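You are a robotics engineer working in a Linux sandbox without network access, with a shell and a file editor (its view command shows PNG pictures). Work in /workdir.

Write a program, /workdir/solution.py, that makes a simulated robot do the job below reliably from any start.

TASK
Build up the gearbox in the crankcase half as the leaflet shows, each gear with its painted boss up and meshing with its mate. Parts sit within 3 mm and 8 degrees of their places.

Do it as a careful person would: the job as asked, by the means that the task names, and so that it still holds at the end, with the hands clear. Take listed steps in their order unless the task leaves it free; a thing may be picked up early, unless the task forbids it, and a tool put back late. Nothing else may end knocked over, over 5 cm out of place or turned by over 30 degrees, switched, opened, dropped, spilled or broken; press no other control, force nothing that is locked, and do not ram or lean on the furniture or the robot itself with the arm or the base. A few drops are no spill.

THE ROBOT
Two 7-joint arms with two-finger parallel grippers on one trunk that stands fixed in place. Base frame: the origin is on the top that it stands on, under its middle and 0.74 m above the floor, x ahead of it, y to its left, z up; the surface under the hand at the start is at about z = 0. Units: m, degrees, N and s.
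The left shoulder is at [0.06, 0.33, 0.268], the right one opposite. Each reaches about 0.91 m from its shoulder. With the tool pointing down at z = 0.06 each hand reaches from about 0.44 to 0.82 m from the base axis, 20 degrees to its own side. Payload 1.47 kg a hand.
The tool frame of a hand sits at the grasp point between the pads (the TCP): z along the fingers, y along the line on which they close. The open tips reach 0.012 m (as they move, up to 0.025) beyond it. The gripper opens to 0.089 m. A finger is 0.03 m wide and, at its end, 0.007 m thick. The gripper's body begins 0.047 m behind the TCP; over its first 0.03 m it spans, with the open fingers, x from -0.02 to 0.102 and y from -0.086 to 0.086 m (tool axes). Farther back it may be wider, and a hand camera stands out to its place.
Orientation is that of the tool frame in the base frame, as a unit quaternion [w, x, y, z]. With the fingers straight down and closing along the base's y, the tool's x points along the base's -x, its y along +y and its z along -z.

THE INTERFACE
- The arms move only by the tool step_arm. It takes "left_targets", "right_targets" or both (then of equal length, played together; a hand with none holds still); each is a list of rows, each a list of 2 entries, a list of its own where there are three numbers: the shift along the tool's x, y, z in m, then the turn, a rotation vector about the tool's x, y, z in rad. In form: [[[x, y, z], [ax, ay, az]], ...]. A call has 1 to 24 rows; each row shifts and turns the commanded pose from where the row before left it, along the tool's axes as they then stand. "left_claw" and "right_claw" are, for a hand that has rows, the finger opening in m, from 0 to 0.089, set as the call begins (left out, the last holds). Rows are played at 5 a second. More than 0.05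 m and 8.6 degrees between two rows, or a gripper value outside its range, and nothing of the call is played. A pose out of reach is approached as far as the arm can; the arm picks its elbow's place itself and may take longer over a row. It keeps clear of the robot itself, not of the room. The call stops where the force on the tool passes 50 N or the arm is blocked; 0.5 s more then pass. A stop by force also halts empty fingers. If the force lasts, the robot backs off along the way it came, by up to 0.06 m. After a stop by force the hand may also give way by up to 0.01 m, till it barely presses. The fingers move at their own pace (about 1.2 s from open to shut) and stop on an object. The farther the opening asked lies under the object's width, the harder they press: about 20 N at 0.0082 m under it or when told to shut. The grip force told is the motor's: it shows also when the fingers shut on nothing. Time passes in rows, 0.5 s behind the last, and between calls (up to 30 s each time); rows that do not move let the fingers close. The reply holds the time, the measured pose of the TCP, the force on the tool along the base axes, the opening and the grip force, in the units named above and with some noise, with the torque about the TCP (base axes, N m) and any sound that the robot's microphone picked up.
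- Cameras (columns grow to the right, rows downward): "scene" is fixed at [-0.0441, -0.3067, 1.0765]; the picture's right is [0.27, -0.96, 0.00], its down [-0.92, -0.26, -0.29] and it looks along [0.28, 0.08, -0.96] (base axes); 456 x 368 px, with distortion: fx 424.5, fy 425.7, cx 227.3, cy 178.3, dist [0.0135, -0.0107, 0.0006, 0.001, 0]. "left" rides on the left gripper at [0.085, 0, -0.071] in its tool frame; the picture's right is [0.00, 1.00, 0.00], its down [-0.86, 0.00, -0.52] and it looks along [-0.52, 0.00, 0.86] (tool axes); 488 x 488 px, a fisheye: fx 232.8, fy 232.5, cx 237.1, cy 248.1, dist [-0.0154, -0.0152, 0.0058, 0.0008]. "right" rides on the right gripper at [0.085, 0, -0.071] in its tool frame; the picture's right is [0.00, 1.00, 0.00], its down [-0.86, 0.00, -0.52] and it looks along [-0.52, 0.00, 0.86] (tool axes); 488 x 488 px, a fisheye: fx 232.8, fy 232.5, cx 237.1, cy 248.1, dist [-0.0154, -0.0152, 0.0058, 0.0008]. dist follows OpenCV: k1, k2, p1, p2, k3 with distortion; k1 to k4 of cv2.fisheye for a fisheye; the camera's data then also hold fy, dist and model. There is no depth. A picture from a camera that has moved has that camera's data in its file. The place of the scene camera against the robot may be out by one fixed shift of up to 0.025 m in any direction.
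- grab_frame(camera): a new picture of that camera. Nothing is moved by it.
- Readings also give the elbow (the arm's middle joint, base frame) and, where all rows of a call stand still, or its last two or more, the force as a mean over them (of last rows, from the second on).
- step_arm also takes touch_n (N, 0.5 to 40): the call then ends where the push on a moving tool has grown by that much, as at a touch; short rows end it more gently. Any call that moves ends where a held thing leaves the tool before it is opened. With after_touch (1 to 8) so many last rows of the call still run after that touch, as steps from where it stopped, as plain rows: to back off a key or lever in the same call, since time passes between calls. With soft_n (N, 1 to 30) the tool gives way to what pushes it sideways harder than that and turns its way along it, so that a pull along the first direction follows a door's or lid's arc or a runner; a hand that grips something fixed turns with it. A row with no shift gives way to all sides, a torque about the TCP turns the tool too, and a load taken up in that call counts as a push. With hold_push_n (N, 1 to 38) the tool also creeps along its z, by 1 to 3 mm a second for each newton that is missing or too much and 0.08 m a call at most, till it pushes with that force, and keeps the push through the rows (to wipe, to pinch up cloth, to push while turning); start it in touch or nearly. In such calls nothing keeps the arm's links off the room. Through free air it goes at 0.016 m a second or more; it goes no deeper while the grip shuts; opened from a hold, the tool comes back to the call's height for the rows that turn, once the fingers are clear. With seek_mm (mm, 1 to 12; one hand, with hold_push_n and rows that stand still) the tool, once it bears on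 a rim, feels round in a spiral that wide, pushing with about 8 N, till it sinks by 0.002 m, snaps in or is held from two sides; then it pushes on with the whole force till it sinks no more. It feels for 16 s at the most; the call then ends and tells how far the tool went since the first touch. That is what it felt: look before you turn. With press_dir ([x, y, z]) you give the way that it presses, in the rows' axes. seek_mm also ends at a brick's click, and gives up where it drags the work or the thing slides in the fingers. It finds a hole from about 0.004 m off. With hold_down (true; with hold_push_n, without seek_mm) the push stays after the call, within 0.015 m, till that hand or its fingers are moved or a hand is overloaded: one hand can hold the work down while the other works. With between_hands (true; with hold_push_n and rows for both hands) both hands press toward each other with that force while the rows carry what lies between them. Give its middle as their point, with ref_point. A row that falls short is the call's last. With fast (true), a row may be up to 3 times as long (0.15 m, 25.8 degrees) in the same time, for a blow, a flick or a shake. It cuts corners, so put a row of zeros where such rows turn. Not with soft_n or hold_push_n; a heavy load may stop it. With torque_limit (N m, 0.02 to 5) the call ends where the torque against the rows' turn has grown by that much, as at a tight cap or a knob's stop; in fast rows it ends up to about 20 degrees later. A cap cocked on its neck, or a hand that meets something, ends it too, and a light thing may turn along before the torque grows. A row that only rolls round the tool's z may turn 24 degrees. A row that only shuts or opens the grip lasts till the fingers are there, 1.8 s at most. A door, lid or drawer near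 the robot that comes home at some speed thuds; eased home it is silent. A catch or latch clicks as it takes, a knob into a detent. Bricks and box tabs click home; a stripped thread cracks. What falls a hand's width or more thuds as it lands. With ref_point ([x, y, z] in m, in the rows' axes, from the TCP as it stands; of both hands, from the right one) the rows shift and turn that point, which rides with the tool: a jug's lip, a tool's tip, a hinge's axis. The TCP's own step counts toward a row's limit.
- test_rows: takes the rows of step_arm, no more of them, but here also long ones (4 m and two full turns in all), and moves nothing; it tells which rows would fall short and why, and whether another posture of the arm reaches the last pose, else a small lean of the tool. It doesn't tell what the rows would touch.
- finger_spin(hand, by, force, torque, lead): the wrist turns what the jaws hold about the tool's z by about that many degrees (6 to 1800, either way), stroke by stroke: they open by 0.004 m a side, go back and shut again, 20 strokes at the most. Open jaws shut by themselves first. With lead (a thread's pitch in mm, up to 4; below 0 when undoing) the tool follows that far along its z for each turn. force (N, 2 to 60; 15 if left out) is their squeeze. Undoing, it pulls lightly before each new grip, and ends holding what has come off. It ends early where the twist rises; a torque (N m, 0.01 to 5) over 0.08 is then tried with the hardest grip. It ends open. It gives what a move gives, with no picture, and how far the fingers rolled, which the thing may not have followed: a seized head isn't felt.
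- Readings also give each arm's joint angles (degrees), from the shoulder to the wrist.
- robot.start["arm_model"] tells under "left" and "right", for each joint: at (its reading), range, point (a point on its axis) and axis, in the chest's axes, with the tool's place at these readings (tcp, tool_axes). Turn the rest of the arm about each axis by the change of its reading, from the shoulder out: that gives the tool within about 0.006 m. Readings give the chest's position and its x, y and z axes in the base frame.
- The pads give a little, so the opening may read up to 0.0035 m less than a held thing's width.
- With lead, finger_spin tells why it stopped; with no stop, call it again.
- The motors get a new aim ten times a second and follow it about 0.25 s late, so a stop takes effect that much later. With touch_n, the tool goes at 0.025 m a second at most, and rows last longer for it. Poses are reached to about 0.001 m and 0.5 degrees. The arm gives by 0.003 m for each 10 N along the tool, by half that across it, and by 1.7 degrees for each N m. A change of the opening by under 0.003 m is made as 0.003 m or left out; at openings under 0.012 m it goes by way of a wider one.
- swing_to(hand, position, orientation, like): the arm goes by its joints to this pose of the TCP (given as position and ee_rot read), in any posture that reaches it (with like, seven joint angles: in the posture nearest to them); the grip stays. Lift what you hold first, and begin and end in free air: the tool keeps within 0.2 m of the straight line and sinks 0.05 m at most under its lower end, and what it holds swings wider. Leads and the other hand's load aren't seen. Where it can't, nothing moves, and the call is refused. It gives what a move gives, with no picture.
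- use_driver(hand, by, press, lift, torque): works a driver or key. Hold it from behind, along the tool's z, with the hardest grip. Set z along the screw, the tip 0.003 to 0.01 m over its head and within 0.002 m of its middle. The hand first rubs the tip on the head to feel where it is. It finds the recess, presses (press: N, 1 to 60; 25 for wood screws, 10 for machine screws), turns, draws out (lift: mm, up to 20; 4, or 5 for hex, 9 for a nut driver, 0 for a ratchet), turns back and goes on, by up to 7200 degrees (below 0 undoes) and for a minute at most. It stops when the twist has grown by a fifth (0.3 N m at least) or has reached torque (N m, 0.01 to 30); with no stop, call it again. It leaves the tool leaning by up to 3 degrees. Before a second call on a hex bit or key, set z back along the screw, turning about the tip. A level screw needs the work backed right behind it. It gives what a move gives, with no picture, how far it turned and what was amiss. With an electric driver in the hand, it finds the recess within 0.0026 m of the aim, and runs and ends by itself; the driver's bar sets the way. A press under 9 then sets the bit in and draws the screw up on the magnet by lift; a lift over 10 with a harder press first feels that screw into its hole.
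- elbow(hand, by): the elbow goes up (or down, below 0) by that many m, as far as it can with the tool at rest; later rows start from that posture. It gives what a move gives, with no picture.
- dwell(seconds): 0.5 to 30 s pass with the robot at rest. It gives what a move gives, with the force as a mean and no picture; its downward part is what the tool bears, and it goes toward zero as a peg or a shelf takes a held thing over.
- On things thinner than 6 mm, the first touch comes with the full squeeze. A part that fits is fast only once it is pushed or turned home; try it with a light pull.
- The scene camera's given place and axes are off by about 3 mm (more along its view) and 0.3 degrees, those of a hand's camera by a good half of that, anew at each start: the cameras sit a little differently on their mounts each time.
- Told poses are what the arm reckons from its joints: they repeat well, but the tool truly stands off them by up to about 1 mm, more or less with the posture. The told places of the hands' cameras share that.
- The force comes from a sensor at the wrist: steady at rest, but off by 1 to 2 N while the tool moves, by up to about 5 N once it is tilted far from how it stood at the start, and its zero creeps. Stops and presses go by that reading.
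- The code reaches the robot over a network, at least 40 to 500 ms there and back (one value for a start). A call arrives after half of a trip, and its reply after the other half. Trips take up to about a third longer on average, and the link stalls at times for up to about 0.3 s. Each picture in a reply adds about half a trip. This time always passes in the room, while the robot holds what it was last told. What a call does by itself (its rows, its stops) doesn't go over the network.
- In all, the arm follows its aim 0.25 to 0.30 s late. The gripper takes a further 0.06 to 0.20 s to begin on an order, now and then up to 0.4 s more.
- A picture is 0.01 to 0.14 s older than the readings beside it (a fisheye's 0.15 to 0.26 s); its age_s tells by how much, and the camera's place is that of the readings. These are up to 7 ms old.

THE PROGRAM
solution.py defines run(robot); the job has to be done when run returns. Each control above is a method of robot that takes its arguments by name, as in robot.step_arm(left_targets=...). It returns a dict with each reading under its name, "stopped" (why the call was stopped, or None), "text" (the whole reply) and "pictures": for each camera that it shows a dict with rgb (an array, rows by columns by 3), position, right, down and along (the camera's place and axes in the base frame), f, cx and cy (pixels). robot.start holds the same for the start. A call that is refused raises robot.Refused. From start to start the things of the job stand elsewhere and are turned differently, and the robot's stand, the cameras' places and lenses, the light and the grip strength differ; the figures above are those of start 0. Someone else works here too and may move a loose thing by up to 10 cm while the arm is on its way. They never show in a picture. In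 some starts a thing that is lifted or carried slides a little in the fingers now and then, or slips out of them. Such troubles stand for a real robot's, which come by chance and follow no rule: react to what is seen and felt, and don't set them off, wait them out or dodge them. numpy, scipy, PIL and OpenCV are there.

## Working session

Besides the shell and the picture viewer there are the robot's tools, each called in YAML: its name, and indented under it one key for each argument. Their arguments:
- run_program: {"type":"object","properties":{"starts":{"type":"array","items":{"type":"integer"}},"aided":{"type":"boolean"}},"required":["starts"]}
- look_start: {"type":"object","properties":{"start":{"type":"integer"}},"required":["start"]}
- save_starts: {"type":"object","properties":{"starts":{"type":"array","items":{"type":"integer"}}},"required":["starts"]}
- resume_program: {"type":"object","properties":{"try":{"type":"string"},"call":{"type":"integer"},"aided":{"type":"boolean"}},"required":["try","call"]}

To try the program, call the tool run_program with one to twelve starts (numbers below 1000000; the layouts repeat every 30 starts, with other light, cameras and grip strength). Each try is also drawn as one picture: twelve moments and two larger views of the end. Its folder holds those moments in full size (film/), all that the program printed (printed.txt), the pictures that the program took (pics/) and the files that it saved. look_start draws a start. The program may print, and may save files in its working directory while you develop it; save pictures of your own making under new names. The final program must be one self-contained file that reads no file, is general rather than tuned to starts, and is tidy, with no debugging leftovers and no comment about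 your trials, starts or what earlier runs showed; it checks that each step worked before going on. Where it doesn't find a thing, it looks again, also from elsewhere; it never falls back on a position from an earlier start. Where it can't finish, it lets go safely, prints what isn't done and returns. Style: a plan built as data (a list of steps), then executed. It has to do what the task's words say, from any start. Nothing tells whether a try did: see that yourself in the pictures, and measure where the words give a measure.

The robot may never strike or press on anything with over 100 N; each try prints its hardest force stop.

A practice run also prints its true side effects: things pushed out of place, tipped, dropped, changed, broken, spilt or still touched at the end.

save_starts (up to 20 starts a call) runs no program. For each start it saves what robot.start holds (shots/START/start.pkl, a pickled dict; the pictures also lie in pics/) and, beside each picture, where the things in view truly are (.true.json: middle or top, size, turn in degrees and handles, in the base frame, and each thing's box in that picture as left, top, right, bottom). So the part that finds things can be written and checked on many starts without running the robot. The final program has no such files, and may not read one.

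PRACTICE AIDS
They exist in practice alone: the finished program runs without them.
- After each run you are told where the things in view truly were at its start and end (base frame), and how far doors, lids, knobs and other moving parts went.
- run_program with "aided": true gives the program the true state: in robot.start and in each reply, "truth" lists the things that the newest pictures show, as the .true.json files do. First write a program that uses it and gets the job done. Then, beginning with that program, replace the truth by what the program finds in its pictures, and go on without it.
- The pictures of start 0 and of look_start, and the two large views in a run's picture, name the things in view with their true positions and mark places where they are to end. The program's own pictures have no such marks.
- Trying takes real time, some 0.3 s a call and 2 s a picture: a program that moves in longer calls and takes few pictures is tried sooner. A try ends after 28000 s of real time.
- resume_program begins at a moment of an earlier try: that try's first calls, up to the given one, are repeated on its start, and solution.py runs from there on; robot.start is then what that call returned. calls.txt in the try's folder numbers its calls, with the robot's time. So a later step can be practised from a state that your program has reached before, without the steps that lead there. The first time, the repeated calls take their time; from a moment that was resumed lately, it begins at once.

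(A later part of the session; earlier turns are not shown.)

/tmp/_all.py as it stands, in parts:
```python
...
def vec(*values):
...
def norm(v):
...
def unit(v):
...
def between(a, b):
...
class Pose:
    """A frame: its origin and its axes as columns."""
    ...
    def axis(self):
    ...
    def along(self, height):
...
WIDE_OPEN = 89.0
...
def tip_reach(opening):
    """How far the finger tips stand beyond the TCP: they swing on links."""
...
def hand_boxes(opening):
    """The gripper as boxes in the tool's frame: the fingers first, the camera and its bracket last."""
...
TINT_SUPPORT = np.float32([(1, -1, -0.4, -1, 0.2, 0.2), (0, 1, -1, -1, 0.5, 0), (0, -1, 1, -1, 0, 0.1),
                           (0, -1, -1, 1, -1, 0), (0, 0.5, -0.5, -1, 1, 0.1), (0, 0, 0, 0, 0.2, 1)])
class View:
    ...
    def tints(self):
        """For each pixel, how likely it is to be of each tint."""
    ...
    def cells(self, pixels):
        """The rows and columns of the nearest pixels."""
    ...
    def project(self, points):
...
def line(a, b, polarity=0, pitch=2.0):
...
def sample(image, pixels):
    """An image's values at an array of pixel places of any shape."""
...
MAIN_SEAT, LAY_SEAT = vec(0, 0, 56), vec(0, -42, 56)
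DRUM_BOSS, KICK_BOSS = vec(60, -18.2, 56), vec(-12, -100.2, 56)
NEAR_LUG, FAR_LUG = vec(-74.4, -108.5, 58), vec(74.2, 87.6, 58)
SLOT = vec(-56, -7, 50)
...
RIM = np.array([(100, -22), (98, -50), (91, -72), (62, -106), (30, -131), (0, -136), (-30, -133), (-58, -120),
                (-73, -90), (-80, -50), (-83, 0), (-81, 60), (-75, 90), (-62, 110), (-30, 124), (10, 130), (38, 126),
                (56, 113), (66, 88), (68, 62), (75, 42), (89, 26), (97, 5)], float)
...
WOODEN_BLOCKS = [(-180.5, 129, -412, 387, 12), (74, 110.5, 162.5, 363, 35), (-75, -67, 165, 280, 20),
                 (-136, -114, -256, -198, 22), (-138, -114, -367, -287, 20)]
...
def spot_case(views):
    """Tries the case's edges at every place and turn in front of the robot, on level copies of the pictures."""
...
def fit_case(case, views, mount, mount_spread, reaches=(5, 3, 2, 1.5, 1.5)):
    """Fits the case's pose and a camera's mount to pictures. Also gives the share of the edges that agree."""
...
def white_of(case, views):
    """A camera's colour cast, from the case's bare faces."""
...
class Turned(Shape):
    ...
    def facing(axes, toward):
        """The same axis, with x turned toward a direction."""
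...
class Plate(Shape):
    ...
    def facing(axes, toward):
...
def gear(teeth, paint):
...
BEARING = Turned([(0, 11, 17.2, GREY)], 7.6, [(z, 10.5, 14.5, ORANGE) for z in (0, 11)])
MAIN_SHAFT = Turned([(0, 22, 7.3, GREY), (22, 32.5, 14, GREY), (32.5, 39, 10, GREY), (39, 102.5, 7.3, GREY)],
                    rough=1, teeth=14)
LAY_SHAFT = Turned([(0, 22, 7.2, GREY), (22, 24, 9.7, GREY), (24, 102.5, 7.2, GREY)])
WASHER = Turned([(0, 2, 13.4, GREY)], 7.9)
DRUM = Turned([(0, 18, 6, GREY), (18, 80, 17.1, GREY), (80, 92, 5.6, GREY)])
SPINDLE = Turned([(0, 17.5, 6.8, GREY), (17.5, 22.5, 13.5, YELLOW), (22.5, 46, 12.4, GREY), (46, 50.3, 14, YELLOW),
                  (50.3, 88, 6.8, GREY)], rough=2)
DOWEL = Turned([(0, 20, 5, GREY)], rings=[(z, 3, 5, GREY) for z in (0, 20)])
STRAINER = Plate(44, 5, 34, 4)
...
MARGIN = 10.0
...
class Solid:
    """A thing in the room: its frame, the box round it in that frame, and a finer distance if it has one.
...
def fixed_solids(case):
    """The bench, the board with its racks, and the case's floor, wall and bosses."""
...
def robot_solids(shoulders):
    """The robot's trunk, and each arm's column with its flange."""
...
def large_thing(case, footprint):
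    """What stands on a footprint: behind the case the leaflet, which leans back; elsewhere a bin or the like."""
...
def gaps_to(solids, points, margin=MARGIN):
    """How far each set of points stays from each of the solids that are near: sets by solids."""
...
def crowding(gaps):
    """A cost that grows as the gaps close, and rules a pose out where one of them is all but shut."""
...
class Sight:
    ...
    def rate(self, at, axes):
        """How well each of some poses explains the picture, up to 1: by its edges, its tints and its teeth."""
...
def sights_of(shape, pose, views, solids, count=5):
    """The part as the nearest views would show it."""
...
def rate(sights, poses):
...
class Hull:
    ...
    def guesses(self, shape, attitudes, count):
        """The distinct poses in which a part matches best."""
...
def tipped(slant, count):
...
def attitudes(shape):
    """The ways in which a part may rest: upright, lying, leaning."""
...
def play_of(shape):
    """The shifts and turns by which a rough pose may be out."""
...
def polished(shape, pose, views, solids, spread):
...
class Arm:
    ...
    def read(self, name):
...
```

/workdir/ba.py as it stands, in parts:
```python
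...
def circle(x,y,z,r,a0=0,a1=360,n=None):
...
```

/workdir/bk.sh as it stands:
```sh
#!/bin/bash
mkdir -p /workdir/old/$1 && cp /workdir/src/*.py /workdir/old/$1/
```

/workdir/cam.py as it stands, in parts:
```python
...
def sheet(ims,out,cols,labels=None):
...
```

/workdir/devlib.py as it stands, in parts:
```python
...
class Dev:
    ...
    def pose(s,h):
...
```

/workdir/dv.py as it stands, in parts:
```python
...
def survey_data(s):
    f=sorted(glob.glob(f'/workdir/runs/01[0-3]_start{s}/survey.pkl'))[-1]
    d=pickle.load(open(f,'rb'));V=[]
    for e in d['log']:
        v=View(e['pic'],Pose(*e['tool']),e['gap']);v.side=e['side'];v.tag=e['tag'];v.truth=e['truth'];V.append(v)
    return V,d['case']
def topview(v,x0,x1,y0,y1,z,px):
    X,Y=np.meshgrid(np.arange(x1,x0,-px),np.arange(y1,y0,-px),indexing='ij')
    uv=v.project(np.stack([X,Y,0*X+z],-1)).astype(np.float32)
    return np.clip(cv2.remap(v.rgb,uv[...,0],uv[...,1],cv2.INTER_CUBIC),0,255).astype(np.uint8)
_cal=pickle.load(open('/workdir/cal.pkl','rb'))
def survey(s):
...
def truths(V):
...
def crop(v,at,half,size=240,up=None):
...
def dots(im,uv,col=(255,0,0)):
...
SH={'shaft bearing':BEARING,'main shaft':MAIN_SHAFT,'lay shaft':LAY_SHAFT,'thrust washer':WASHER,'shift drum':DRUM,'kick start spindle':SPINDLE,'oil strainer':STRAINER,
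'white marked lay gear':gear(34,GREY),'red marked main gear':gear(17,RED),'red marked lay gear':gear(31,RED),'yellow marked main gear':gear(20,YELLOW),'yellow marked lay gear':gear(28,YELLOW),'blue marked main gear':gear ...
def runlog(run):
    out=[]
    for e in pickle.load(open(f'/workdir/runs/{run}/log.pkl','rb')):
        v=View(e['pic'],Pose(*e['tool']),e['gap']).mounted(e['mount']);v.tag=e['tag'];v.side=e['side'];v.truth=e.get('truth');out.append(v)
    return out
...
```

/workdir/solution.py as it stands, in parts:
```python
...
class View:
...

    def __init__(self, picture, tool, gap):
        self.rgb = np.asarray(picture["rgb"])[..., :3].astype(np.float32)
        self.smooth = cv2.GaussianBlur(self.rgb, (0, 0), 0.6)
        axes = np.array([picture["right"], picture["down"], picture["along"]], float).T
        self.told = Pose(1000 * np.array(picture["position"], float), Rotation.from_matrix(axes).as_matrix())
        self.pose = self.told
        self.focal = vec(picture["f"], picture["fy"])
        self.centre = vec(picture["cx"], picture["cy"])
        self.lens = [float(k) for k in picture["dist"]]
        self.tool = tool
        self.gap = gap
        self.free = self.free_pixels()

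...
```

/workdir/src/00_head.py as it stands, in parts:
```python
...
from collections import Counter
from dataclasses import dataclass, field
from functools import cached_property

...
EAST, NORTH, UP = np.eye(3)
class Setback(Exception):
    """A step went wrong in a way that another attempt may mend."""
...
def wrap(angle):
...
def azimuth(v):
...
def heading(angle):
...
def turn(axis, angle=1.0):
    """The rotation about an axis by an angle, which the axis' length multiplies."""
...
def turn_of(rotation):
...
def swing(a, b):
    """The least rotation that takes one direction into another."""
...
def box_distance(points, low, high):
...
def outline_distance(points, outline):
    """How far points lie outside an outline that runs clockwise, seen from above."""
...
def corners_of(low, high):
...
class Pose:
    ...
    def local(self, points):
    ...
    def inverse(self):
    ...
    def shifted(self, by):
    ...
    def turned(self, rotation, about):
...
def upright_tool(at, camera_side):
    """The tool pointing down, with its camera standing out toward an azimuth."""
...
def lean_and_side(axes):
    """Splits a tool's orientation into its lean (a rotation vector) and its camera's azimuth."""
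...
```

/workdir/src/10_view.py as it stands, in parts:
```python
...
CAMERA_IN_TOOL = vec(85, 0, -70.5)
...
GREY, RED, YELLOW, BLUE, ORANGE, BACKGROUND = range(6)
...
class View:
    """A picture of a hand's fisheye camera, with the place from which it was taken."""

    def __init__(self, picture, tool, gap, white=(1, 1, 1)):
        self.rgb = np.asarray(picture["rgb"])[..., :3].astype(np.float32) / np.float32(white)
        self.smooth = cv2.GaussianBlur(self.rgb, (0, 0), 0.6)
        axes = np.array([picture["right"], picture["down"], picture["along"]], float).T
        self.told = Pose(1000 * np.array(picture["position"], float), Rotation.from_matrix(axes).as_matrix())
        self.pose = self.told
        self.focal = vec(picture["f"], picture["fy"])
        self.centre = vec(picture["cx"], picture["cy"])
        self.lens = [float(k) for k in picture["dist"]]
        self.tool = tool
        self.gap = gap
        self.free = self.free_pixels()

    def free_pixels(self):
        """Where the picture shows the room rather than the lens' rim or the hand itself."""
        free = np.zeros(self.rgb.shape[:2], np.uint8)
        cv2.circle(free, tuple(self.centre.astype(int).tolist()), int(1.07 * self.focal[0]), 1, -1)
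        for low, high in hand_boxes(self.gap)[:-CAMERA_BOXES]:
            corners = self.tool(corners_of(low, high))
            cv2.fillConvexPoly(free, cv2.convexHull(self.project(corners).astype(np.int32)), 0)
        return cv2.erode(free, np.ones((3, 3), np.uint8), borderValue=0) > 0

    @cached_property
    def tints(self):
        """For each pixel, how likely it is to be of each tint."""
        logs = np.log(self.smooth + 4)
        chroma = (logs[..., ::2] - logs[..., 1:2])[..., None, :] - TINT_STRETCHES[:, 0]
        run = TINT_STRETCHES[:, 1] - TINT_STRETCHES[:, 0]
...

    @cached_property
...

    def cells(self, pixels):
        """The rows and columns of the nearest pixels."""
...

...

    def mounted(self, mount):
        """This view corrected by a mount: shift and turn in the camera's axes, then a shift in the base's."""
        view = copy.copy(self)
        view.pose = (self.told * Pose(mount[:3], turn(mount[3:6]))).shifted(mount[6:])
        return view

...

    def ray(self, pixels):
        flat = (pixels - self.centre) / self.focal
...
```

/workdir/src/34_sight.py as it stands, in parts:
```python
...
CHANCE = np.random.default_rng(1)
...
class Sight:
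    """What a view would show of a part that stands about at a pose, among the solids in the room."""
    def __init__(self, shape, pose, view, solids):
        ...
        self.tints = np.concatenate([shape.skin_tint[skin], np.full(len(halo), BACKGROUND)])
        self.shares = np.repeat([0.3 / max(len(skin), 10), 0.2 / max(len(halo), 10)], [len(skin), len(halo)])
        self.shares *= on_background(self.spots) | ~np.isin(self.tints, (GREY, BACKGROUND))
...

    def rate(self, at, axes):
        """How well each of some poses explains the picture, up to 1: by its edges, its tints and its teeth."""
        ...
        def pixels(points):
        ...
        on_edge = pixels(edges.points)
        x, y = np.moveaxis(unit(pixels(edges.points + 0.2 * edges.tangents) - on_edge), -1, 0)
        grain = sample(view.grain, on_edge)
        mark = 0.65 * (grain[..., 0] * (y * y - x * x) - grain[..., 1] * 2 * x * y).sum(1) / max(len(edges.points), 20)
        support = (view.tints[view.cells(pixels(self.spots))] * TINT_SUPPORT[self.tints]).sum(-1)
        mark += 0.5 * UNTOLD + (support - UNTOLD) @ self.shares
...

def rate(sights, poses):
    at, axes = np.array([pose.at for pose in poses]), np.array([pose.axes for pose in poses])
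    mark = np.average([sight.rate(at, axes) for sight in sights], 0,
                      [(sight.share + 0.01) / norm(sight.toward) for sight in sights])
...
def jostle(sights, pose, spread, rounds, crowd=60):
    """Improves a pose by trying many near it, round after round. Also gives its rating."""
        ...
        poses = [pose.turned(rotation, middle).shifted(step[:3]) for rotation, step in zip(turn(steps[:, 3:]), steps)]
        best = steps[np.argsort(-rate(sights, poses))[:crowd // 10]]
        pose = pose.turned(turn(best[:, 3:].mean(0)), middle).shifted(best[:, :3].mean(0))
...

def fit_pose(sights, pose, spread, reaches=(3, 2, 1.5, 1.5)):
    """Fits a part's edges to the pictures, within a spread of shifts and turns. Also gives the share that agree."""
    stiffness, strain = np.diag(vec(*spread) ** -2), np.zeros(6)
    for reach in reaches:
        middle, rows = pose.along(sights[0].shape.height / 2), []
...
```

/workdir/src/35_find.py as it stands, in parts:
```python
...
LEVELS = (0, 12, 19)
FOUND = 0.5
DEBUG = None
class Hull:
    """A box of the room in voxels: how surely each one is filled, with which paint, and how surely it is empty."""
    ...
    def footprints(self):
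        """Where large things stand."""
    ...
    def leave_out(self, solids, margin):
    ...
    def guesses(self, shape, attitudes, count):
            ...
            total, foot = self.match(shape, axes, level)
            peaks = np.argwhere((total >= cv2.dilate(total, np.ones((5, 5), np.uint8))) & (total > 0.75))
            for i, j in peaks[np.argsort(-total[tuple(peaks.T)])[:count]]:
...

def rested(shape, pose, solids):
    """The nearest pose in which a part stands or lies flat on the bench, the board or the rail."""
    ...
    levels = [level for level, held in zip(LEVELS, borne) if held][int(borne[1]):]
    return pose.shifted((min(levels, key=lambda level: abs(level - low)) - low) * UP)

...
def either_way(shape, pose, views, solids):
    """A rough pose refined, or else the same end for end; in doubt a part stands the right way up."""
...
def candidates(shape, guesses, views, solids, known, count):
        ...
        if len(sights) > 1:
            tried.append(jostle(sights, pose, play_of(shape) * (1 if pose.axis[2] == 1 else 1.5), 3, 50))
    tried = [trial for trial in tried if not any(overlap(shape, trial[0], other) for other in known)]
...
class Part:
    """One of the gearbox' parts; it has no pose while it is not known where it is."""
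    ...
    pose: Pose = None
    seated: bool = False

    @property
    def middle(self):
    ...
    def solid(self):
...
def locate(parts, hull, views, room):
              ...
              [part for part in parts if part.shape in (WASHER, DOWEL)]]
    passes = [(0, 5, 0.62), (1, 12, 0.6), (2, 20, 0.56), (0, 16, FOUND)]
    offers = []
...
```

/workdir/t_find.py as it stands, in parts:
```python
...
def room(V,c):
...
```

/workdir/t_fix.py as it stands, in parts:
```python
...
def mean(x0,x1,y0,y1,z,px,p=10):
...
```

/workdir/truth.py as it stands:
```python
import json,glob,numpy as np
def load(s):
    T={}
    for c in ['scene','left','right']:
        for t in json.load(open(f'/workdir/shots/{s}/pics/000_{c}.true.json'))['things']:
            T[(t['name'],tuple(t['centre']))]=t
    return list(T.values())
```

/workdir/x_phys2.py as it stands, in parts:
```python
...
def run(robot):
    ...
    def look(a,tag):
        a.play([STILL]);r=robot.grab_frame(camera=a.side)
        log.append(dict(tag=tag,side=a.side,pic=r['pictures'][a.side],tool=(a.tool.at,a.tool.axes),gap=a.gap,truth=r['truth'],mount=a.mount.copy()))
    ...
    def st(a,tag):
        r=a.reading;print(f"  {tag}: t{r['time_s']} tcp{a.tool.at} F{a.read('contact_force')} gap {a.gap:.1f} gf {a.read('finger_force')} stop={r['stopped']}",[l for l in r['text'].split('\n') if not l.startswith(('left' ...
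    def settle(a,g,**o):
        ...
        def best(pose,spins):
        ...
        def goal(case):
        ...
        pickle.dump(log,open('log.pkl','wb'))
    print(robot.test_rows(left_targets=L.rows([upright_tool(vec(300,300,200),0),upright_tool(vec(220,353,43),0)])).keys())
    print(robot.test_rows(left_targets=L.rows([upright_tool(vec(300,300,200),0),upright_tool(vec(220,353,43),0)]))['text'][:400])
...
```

```bash
cd /workdir && cat >> dv.py <<'EOF'
def overlay(s,p,half,size=370,gain=1.4):
    im,to=crop(s.view,p.along(s.shape.height/2),half,size);im=np.clip(im*gain,0,255).astype(np.uint8);f=s.facing(p)
    dots(im,to(f(s.edges.points)),(0,255,0))
    mk=(s.view.tints[s.view.cells(s.view.project(f(s.spots)))]*TINT_SUPPORT[s.tints]).sum(-1)
    for q,m,t,w in zip(to(f(s.spots)),mk,s.tints,s.shares):
        if m<.5 and w:cv2.circle(im,tuple(q.astype(int).tolist()),3,(255,0,255) if t==5 else (255,0,0) if t==0 else (255,255,0),1)
    cv2.putText(im,'%.2f %.2f'%(s.rate(p.at[None],p.axes[None])[0],s.share),(5,size-8),0,.6,(255,255,255));return im
EOF
cat > t_ov.py <<'EOF'
from t_find import *
ims=[]
for s,name in ((9,'kick start spindle'),(21,'main shaft'),(9,'blue marked main gear'),(4,(-194,-185,0)),(4,(93,289,16))):
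    V,c=survey(s);H,sol,big=room(V,c)
    if isinstance(name,str):
        t=[t for t in truths(V) if t['name']==name][0];sh=SH[name];m=1000*vec(*t['centre']);best=[]
        for ax in tipped(t['tilt'],72 if t['tilt'] else 1):
            p=Pose(m-sh.height/2*ax[:,2],ax);best.append((rate(sights_of(sh,p,V,sol),[p])[0],p))
        p=max(best,key=lambda b:b[0])[1];p,sc=polished(sh,p,V,sol,play_of(sh));print(s,name,sc,p.at-c.at,p.axis,p.along(sh.height/2)-m)
        G=H.guesses(sh,attitudes(sh)[2 if t['tilt'] else 0],22);print([(i,round(norm(g.along(sh.height/2)-m)),round(between(g.axis,p.axis))) for i,g in enumerate(G) if norm(g.along(sh.height/2)-m)<30])
    else:sh=DOWEL;p,sc=polished(sh,Pose(c.at+name),V,sol,vec(2,2,0,0,0,0));print(sc)
    S=sights_of(sh,p,V,sol)
    ims+=[overlay(s,p,max(20,.6*sh.height,1.4*sh.radius),330) for s in (S+S)[:5]]
sheet(ims,'a',5)
EOF
python t_ov.py
```

```text
9 kick start spindle 0.517435095573515 [ 54.58 326.41  20.37] [-0.95  0.21  0.25] [-0.01 -0.24 -0.74]
[]
21 main shaft 0.479435055963265 [122.05 174.36  18.18] [0.75 0.04 0.65] [ 1.74 -0.48  1.72]
[]
9 blue marked main gear 0.474975235314986 [-11.41 337.95   9.99] [-0.02  0.04  1.  ] [ 1.46  0.27 -1.92]
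[(1, 2, 2), (2, 16, 2)]
0.5799047469336275
0.6014038117816816
```

View /workdir/v/a.png

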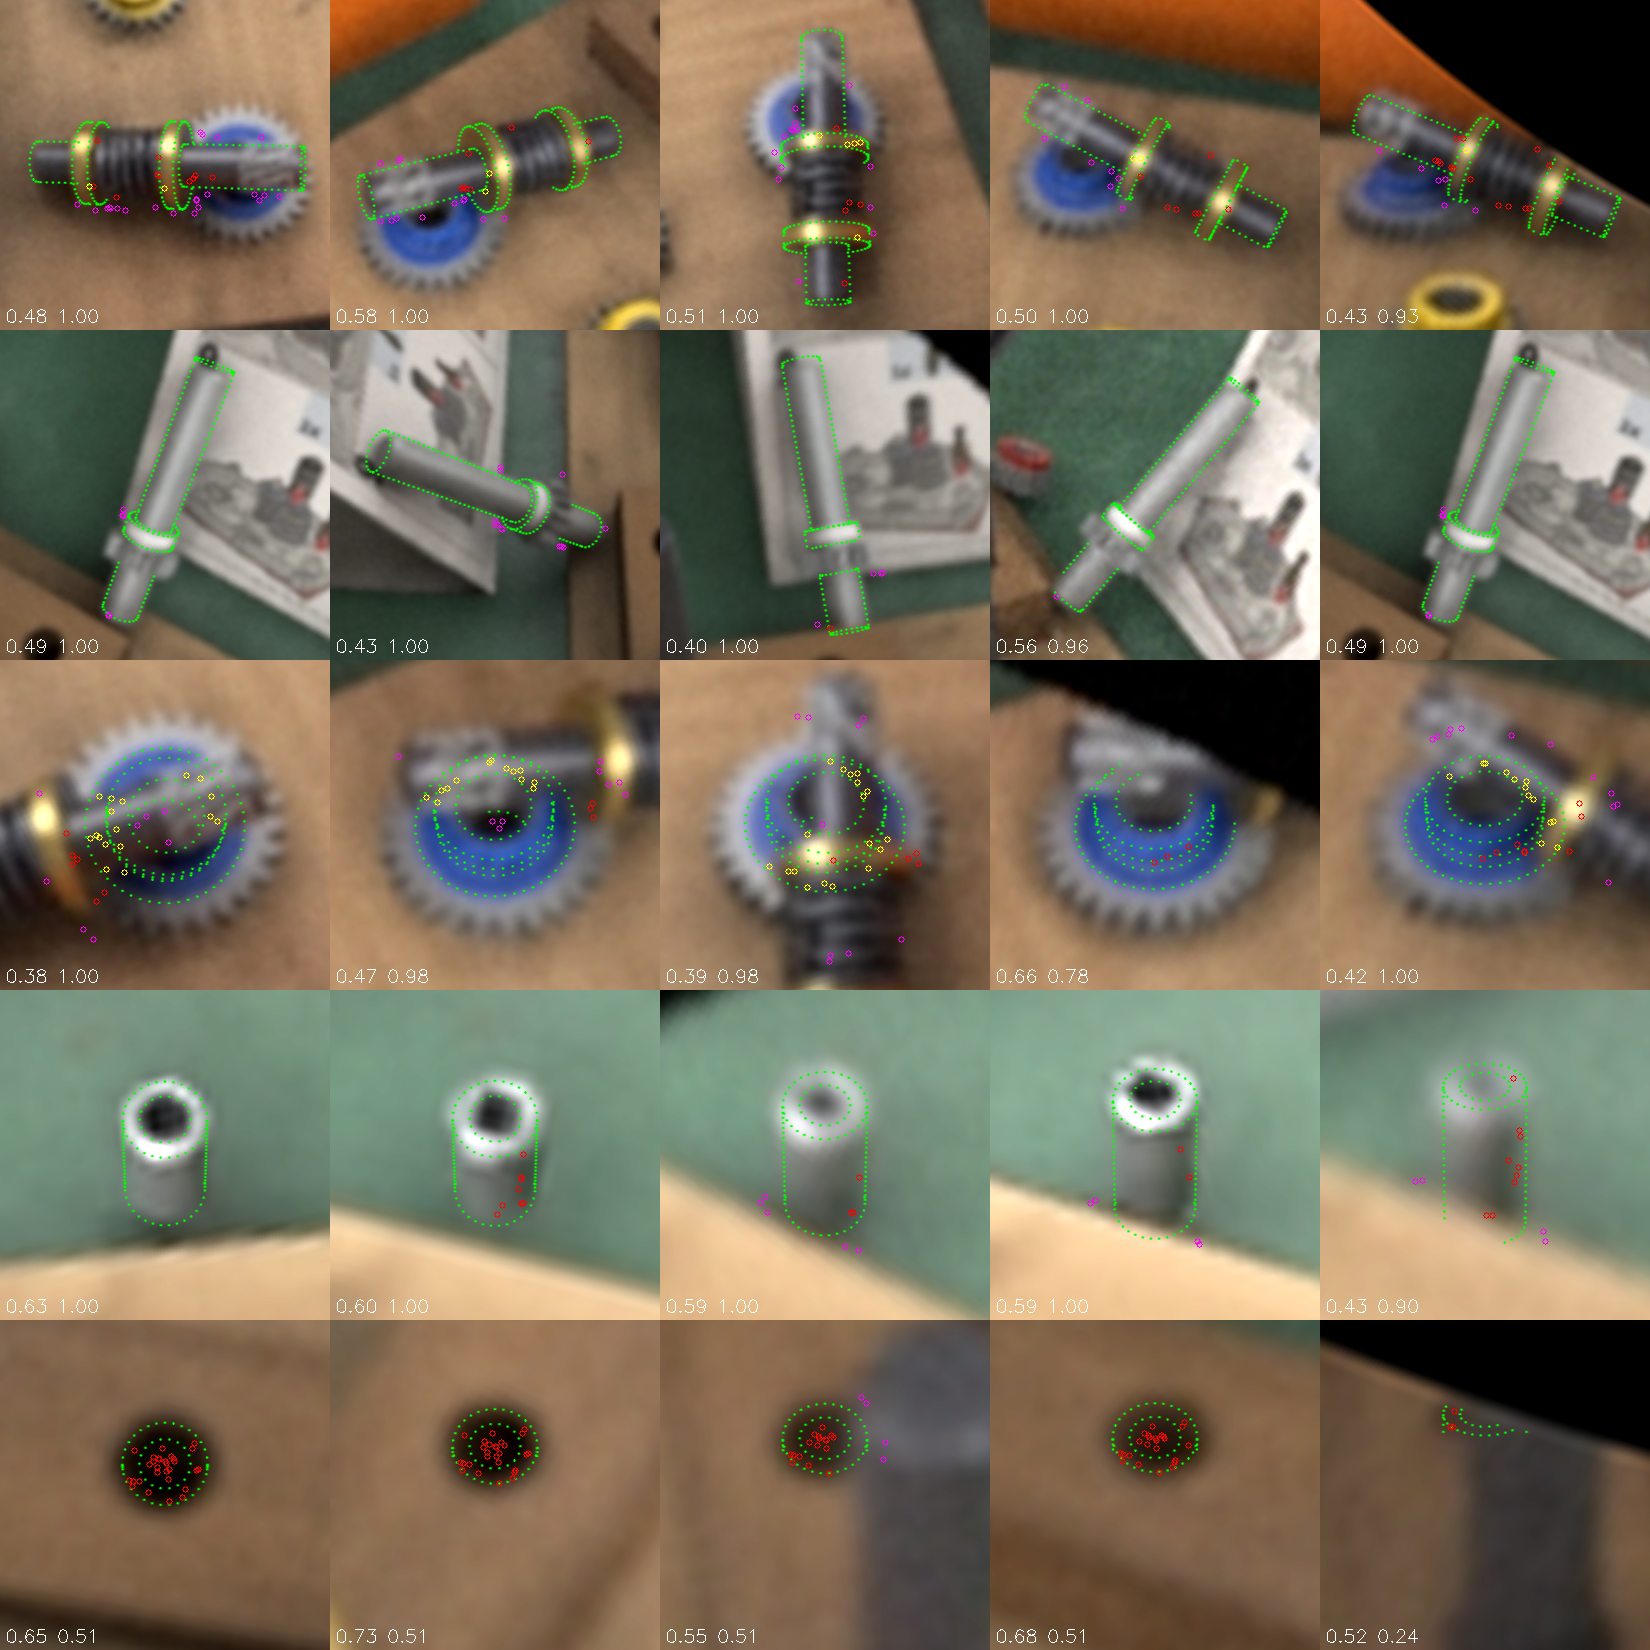

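```bash
cd /workdir && python - <<'EOF'
p='/workdir/src/10_view.py';s=open(p).read()
s=s.replace('''    def cells(self, pixels):''','''    @cached_property
    def broad_grain(self):
        return 1.4 * cv2.GaussianBlur(self.grain, (0, 0), 2)

    def cells(self, pixels):''')
open(p,'w').write(s)
p='/workdir/src/34_sight.py';s=open(p).read()
s=s.replace("def rate(self, at, axes):","def rate(self, at, axes, broad=False):")
a=s.index("        x, y = np.moveaxis(");b=s.index("        support = ")
s=s[:a]+'''        run = pixels(edges.points + edges.tangents) - on_edge
        (x, y), lengths = np.moveaxis(unit(run), -1, 0), norm(run[0])
        grain = sample(view.broad_grain if broad else view.grain, on_edge)
        mark = (grain[..., 0] * (y * y - x * x) - grain[..., 1] * 2 * x * y) @ lengths / max(lengths.sum(), 12)
        mark = 0.6 * np.minimum(mark, 0.3 + 0.5 * mark)
'''+s[b:]
s=s.replace("def rate(sights, poses):","def rate(sights, poses, broad=False):").replace("sight.rate(at, axes) for","sight.rate(at, axes, broad) for")
s=s.replace("rate(sights, poses))[:crowd // 10]]","rate(sights, poses, spread[0] > 1.8))[:crowd // 10]]")
s=s.replace("np.repeat([0.3 / max(len(skin), 10), 0.2 / max(len(halo), 10)]","np.repeat([0.35 / max(len(skin), 10), 0.2 / max(len(halo), 10)]")
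open(p,'w').write(s)
p='/workdir/src/35_find.py';s=open(p).read()
s=s.replace("(2, 20, 0.56), (0, 16, FOUND)]","(2, 16, 0.56), (0, 16, 0.54), (2, 80, FOUND), (0, 16, FOUND)]").replace("FOUND = 0.5","FOUND = 0.46")
s=s.replace("(total > 0.75)","(total > 0.65)").replace("(1 if pose.axis[2] == 1 else 1.5), 3, 50)","(1 if pose.axis[2] == 1 else 2), 4, 50)")
open(p,'w').write(s)
EOF
export OMP_NUM_THREADS=1 OPENBLAS_NUM_THREADS=1; time python t_loc.py
```

```text
0 25s  | false [(0.48, 'dowel', 0)]
1 18s yellow marked main gear d[0.3 0.1 0.3] t13/20 0.67 | false [(0.48, 'dowel', 0)]
2 24s kick start spindle d[-0.5  0.3 -0. ] t90/90 0.57 | false [(0.29, 'main shaft', 0)]
3 12s  | false []
4 15s  | false [(0.53, 'dowel', 0)]
5 11s red marked lay gear d[-0.7 -0.  -0.3] t3/18 0.63 | false []
6 28s  | false [(0.3, 'main shaft', 0)]
7 17s dowel [-192. -173.    5.] t90 0.66 | false [(0.44, 'dowel', 0)]
8 19s  | false []
9 48s kick start spindle d[-0.1 -0.1 -0.3] t75/74 0.49 | false [(0.49, 'dowel', 0)]
10 13s  | false []
11 13s  | false []
12 14s  | false []
13 12s  | false []
14 21s oil strainer d[-3.2  1.   0. ] t0/0 0.71; white marked lay gear d[-3.1 -1.3  0.1] t0/0 0.75; red marked lay gear d[-2.4 -0.8  0.1] t0/0 0.73; dowel [-196. -161.   12.] t33 0.57 | false [(0.44, 'dowel', 0)]
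15 21s  | false [(0.53, 'lay shaft', 0)]
16 14s  | false []
17 33s red marked main gear d[-0.  -0.6  0.2] t24/25 0.56 | false []
18 21s  | false []
19 17s yellow marked main gear d[-1.3  0.1 -0.2] t34/36 0.56 | false []
20 21s  | false [(0.42, 'dowel', 0)]
21 35s MISSING main shaft [0.52, 0.26, 0.33, 0.33, 0.34, 0.32, 0.23, 0.37, 0.27, 0.3, 0.26, 0.44, 0.42, 0.37, 0.37, 0.27, 0.3]; red marked main gear d[ 2.4 -0.9 -1.3] t8/25 0.56 | false [(0.54, 'dowel', 0)]
22 17s dowel [ 139. -334.    5.] t90 0.69 | false [(0.44, 'thrust washer', 0)]
23 22s  | false []
24 20s  | false [(0.58, 'thrust washer', 0)]
25 19s  | false []
26 17s  | false [(0.48, 'oil strainer', 0)]
27 12s  | false []
28 21s  | false []
29 31s kick start spindle d[-0.9  0.2 -0. ] t90/89 0.53 | false []
{'shaft bearing': [0.63, 0.73], 'main shaft': [0.61, 0.69], 'lay shaft': [0.62, 0.73], 'thrust washer': [0.72, 0.79], 'shift drum': [0.69, 0.75], 'kick start spindle': [0.49, 0.66], 'oil strainer': [0.7, 0.78], 'white marked lay gear': [0.75, 0.85], 'red marked main gear': [0.56, 0.71], 'red marked lay gear': [0.63, 0.77], 'yellow marked main gear': [0.56, 0.81], 'yellow marked lay gear': [0.78, 0.86], 'blue marked main gear': [0.64, 0.76], 'blue marked lay gear': [0.67, 0.73], 'dowel': [0.53, 0.62]}
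real	5m20.325s
user	9m55.053s
sys	0m9.820s
```

```bash
cd /workdir && ./bk.sh finder1 && cat > src/40_arm.py <<'EOF'


# ---------------------------------------------------------------- arms

STILL = [[0, 0, 0], [0, 0, 0]]
WRIST = 247.0


class Arm:
    """One arm with its gripper and its camera."""

    def __init__(self, robot, side):
        self.robot, self.side = robot, side
        self.sign = 1 if side == "left" else -1
        self.reading = robot.start
        self.shoulder = 1000 * (np.array(robot.start["chest position"]) + robot.start["arm_model"][side]["point"][0])
        self.rest = upright_tool(self.shoulder + (230, self.sign * 200, 62), self.sign * 40)
        self.mount, self.white = np.zeros(9), np.ones(3)

    def read(self, name):
        return np.array(self.reading[f"{self.side}_{name}"], float)

    @property
    def tool(self):
        w, x, y, z = self.read("ee_rot")
        return Pose(1000 * self.read("position"), Rotation.from_quat([x, y, z, w]).as_matrix())

    @property
    def gap(self):
        return 1000 * float(self.read("finger_gap"))

    def bearing(self, tool):
        return azimuth(tool.along(-WRIST) - self.shoulder)

    def twist(self, tool):
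        """How far the camera stands from the side that faces away from the shoulder: about the last joint's angle."""
        return wrap(lean_and_side(tool.axes)[1] - self.bearing(tool))

    def strain(self, tool):
        """A cost for a pose that grows toward the ends of the arm's reach."""
        reach, lean = norm((tool.along(-WRIST) - self.shoulder)[:2]), between(tool.axis, -UP)
        if not 172 < reach < 705 or lean > 93:
            return np.inf
        return (self.twist(tool) / 130) ** 4 + (lean / 60) ** 2 + ((reach - 420) / 240) ** 6

    def sweep(self, start, goal, twist=None):
        """Poses along an arc round the shoulder, turning the way that keeps the last joint in its range."""
        (lean, side), (goal_lean, _) = lean_and_side(start.axes), lean_and_side(goal.axes)
        roll = (self.twist(goal) - (self.twist(start) if twist is None else twist)
                + wrap(self.bearing(goal) - self.bearing(start)))
        near, far = start.at - self.shoulder, goal.at - self.shoulder
        pan = wrap(azimuth(far) - azimuth(near))
        far = turn(UP, -pan) @ far
        length = norm(far - near) + abs(np.radians(pan)) * max(norm(near[:2]), norm(far[:2]))
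        count = int(np.ceil(max(length / 40, (abs(roll) + norm(goal_lean - lean)) / 8, 1)))
        return [Pose(self.shoulder + turn(UP, t * pan) @ (near + t * (far - near)),
                     turn(lean + t * (goal_lean - lean)) @ upright_tool(near, side + t * roll).axes)
                for t in np.arange(1, count + 1) / count]

    def sweep_on(self, start, goal):
        """A sweep that begins with the last joint as it now stands."""
        twist, joint = self.twist(start), self.sign * self.read("joint angles")[6]
        return self.sweep(start, goal, twist + 360 * round((joint - twist) / 360))

    def rows(self, poses):
        steps = [a.inverse() * b for a, b in zip([self.tool] + poses, poses)]
        return [[(step.at / 1000).tolist(), np.radians(turn_of(step.axes)).tolist()] for step in steps]

    def reaches(self, poses):
        reply = self.robot.test_rows(**{f"{self.side}_targets": self.rows(poses)})
        return f"{self.side} hand would fall short" not in reply

    def play(self, rows, opening=None, **options):
        """Plays rows, and tells why they were stopped, if they were."""
        if opening is not None:
            options[f"{self.side}_claw"] = float(np.clip(opening, 0, WIDE_OPEN)) / 1000
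        for first in range(0, len(rows), 24):
            self.reading = self.robot.step_arm(**{f"{self.side}_targets": rows[first:first + 24]}, **options)
            if self.reading["stopped"]:
                return self.reading["stopped"]
        return None

    def move(self, goal, stride=40.0, **options):
        return self.play(self.rows(straight(self.tool, goal, stride)), **options)

    def settle(self, goal, **options):
        """Moves to a pose, and makes up what is left."""
        for _ in range(3):
            stopped = self.move(goal, 10, **options)
            if stopped or norm(self.tool.at - goal.at) < 0.4:
                return stopped
        return None

    def press(self, force, rows=(STILL,) * 6, **options):
        """Pushes straight down while it plays rows."""
        return self.play(list(rows), hold_push_n=force, press_dir=(-UP @ self.tool.axes).tolist(), **options)

    def look(self):
        self.play([STILL])
        picture = self.robot.grab_frame(camera=self.side)["pictures"][self.side]
        return View(picture, self.tool, self.gap).mounted(self.mount, self.white)


def straight(start, goal, stride=40.0):
    """Poses along a straight line."""
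    rotation = turn_of(goal.axes @ start.axes.T)
    count = int(np.ceil(max(norm(goal.at - start.at) / stride, norm(rotation) / 8, 1)))
    return [Pose(start.at + t * (goal.at - start.at), turn(rotation, t) @ start.axes)
            for t in np.arange(1, count + 1) / count]


def at_height(pose, height):
    return pose.shifted((height - pose.at[2]) * UP)
EOF
cat > src/50_grips.py <<'EOF'


# ---------------------------------------------------------------- choosing how to carry a part

PLAY = 9.0


@dataclass(frozen=True)
class Grip:
    """A way to pinch a part across its width.

    The tool is tilted from the part's axis, about the line on which the fingers close. Their leading corner lies at a
    height over the part's foot, and so far past its axis.
    """
    width: float
    height: float
    tilt: float = 0
    past: float = 15
    cost: float = 0
    camera_up: bool = False

    def hold(self, spin):
        """The tool's pose in the part's frame."""
        axes = turn(NORTH, self.tilt) @ np.diag([1.0, -1.0, -1.0])
        at = vec(-self.past, 0, self.height) - axes @ vec(-15, 0, tip_reach(self.width))
        return Pose(np.zeros(3), turn(UP, spin)) * Pose(at, axes @ turn(UP, 180 * self.camera_up))


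def grips_of(shape):
    if shape is BEARING:
        grips = [Grip(34.4, 7), Grip(34.4, 8.5, 15, 22, 1), Grip(34.4, 12, 28, 20, 1)]
    elif shape in (MAIN_SHAFT, LAY_SHAFT):
        grips = [Grip(14.5, 72), Grip(14.5, 84, cost=0.5), Grip(14.5, 82, 22, 15, 1), Grip(14.5, 86, 45, 11, 1),
                 Grip(14.5, 66, 45, 11, 0.7), Grip(14.5, 64, 45, 6, 1.5)]
    elif shape is SPINDLE:
        grips = [Grip(13.6, 62), Grip(13.6, 72, cost=0.5), Grip(13.6, 72, 22, 15, 1), Grip(13.6, 76, 45, 11, 1),
                 Grip(13.6, 80, 60, 11, 1.5)]
    elif shape is DRUM:
        grips = [Grip(34, 58), Grip(34, 68, cost=0.5), Grip(34, 64, 22, 15, 1), Grip(34, 64, 45, 14, 1),
                 Grip(34, 68, 60, 14, 1.5)]
    elif shape is DOWEL:
        grips = [Grip(10, 12), Grip(10, 41, 90, 4, 1), Grip(10, 17.5, 30, 4, 3)]
    elif shape is WASHER:
        grips = [Grip(26.8, -2.5), Grip(26.8, 0.8, cost=1)]
    elif shape is STRAINER:
        grips = [Grip(44, 25)]
    else:
        grips = [Grip(24.4, 11)]
    return grips + [replace(grip, camera_up=True) for grip in grips if grip.tilt]


@cache
def hand_points(opening):
    """Points all over the gripper and the wrist, closer together on the fingers."""
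    points = []
    for low, high in [*hand_boxes(opening), np.array([(-45, -45, -WRIST - 50), (45, 45, -230)])]:
        pitch = 5 if high[2] > -30 else 10 if high[2] > -200 else 30
        lines = [np.linspace(a, b, int(np.ceil((b - a) / pitch)) + 1) for a, b in zip(low, high)]
        grid = np.stack(np.meshgrid(*lines), -1).reshape(-1, 3)
        points.append(grid[box_distance(grid, low, high) > -0.1])
    return np.concatenate(points)


def gaps_along(solids, points, poses, margin=MARGIN):
    return gaps_to(solids, np.array([pose(points) for pose in poses], np.float32), margin)


def best_tool(arm, shape, grip, pose, solids, bound):
    """The least awkward of the tool's poses that have a part in a grip, and its cost, if that is under a bound."""
    tools = [pose * grip.hold(spin) for spin in (range(0, 360, 10) if shape.round else (90, 270))]
    costs = np.array([arm.strain(tool) for tool in tools])
    tools, costs = [tool for tool, cost in zip(tools, costs) if cost < bound], costs[costs < bound]
    if not tools:
        return None, np.inf
    passed = [tool.shifted(shift) for tool in tools for shift in (0, 25 * UP, -45 * tool.axis)]
    gaps = gaps_along(solids, hand_points(grip.width + PLAY), passed)
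    costs += crowding(gaps.reshape(len(tools), 3, -1).min(1))
    return tools[costs.argmin()], costs.min()


@dataclass(eq=False)
class Carry:
    """How a part gets from where it rests to a target: by which arm, in which grip, and the tool's two poses."""
    cost: float
    part: Part
    arm: Arm
    grip: Grip
    source: Pose
    pick: Pose
    target: Pose
    place: Pose

    def in_reach(self):
        tool = self.arm.tool
        ends = [tool, self.pick.shifted(-40 * self.pick.axis), self.place]
        tops = [at_height(end, max(end.at[2], 240)) for end in ends]
        out, back = self.arm.sweep_on(*tops[:2]), self.arm.sweep(*tops[1:])
        return self.arm.reaches([tops[0], *out[::-len(out) // 8][::-1], self.pick, tops[1],
                                 *back[::-len(back) // 8][::-1], self.place])


def carries(part, targets, arms, solids, bound):
    """The ways to carry a part to one of some targets that cost less than a bound, the cheapest first."""
    shape, found = part.shape, []
    sources = [part.pose] + [part.pose * Pose(shape.height * UP, turn(EAST, 180))] * bool(shape.reversible)
    for grip, arm, source in itertools.product(grips_of(shape), arms, sources):
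        bound = min([bound] + [carry.cost + 4 for carry in found])
        pick, cost = best_tool(arm, shape, grip, source, solids, bound - grip.cost)
        cost += grip.cost + 2 * part.mishaps[arm, grip]
        for target in targets:
            if cost < bound:
                place, more = best_tool(arm, shape, grip, target, solids, bound - cost)
                if cost + more < bound:
                    found.append(Carry(cost + more, part, arm, grip, source, pick, target, place))
    return sorted(found, key=lambda carry: carry.cost)


def pinned(part, solids):
    """Whether something lies over a part, so that it would be lifted along."""
    lifted = [part.pose.shifted(rise * UP) for rise in range(4, 100, 6)]
    return gaps_along(solids, part.shape.skin, lifted).min() < 0
EOF
cat > src/60_plan.py <<'EOF'


# ---------------------------------------------------------------- the plan

@dataclass(frozen=True, eq=False)
class Step:
    """One part to fit: where its foot ends in the case's frame, and the height at which it enters its seat.

    Some parts go over a shaft. Each is pushed home with a force, in N.
    """
    page: int
    name: str
    shape: Shape
    seat: np.ndarray
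    foot: float
    mouth: float
    push: float
    shaft: Shape = None

    def home(self, case):
        return case * Pose(vec(*self.seat[:2], self.foot), turn(UP, 90))


SHAFT_TOP = 141
PLAN = [
    Step(2, "main shaft's bearing", BEARING, MAIN_SEAT, 50, 56, 15),
    Step(2, "lay shaft's bearing", BEARING, LAY_SEAT, 50, 56, 15),
    Step(3, "main shaft", MAIN_SHAFT, MAIN_SEAT, 38.7, 61, 8),
    Step(3, "lay shaft", LAY_SHAFT, LAY_SEAT, 38.7, 61, 8),
    Step(4, "white lay gear", gear(34, GREY), LAY_SEAT, 63, SHAFT_TOP, 4, LAY_SHAFT),
    Step(5, "red main gear", gear(17, RED), MAIN_SEAT, 79, SHAFT_TOP, 4, MAIN_SHAFT),
    Step(5, "red lay gear", gear(31, RED), LAY_SEAT, 79, SHAFT_TOP, 4, LAY_SHAFT),
    Step(6, "yellow main gear", gear(20, YELLOW), MAIN_SEAT, 95, SHAFT_TOP, 4, MAIN_SHAFT),
    Step(6, "yellow lay gear", gear(28, YELLOW), LAY_SEAT, 95, SHAFT_TOP, 4, LAY_SHAFT),
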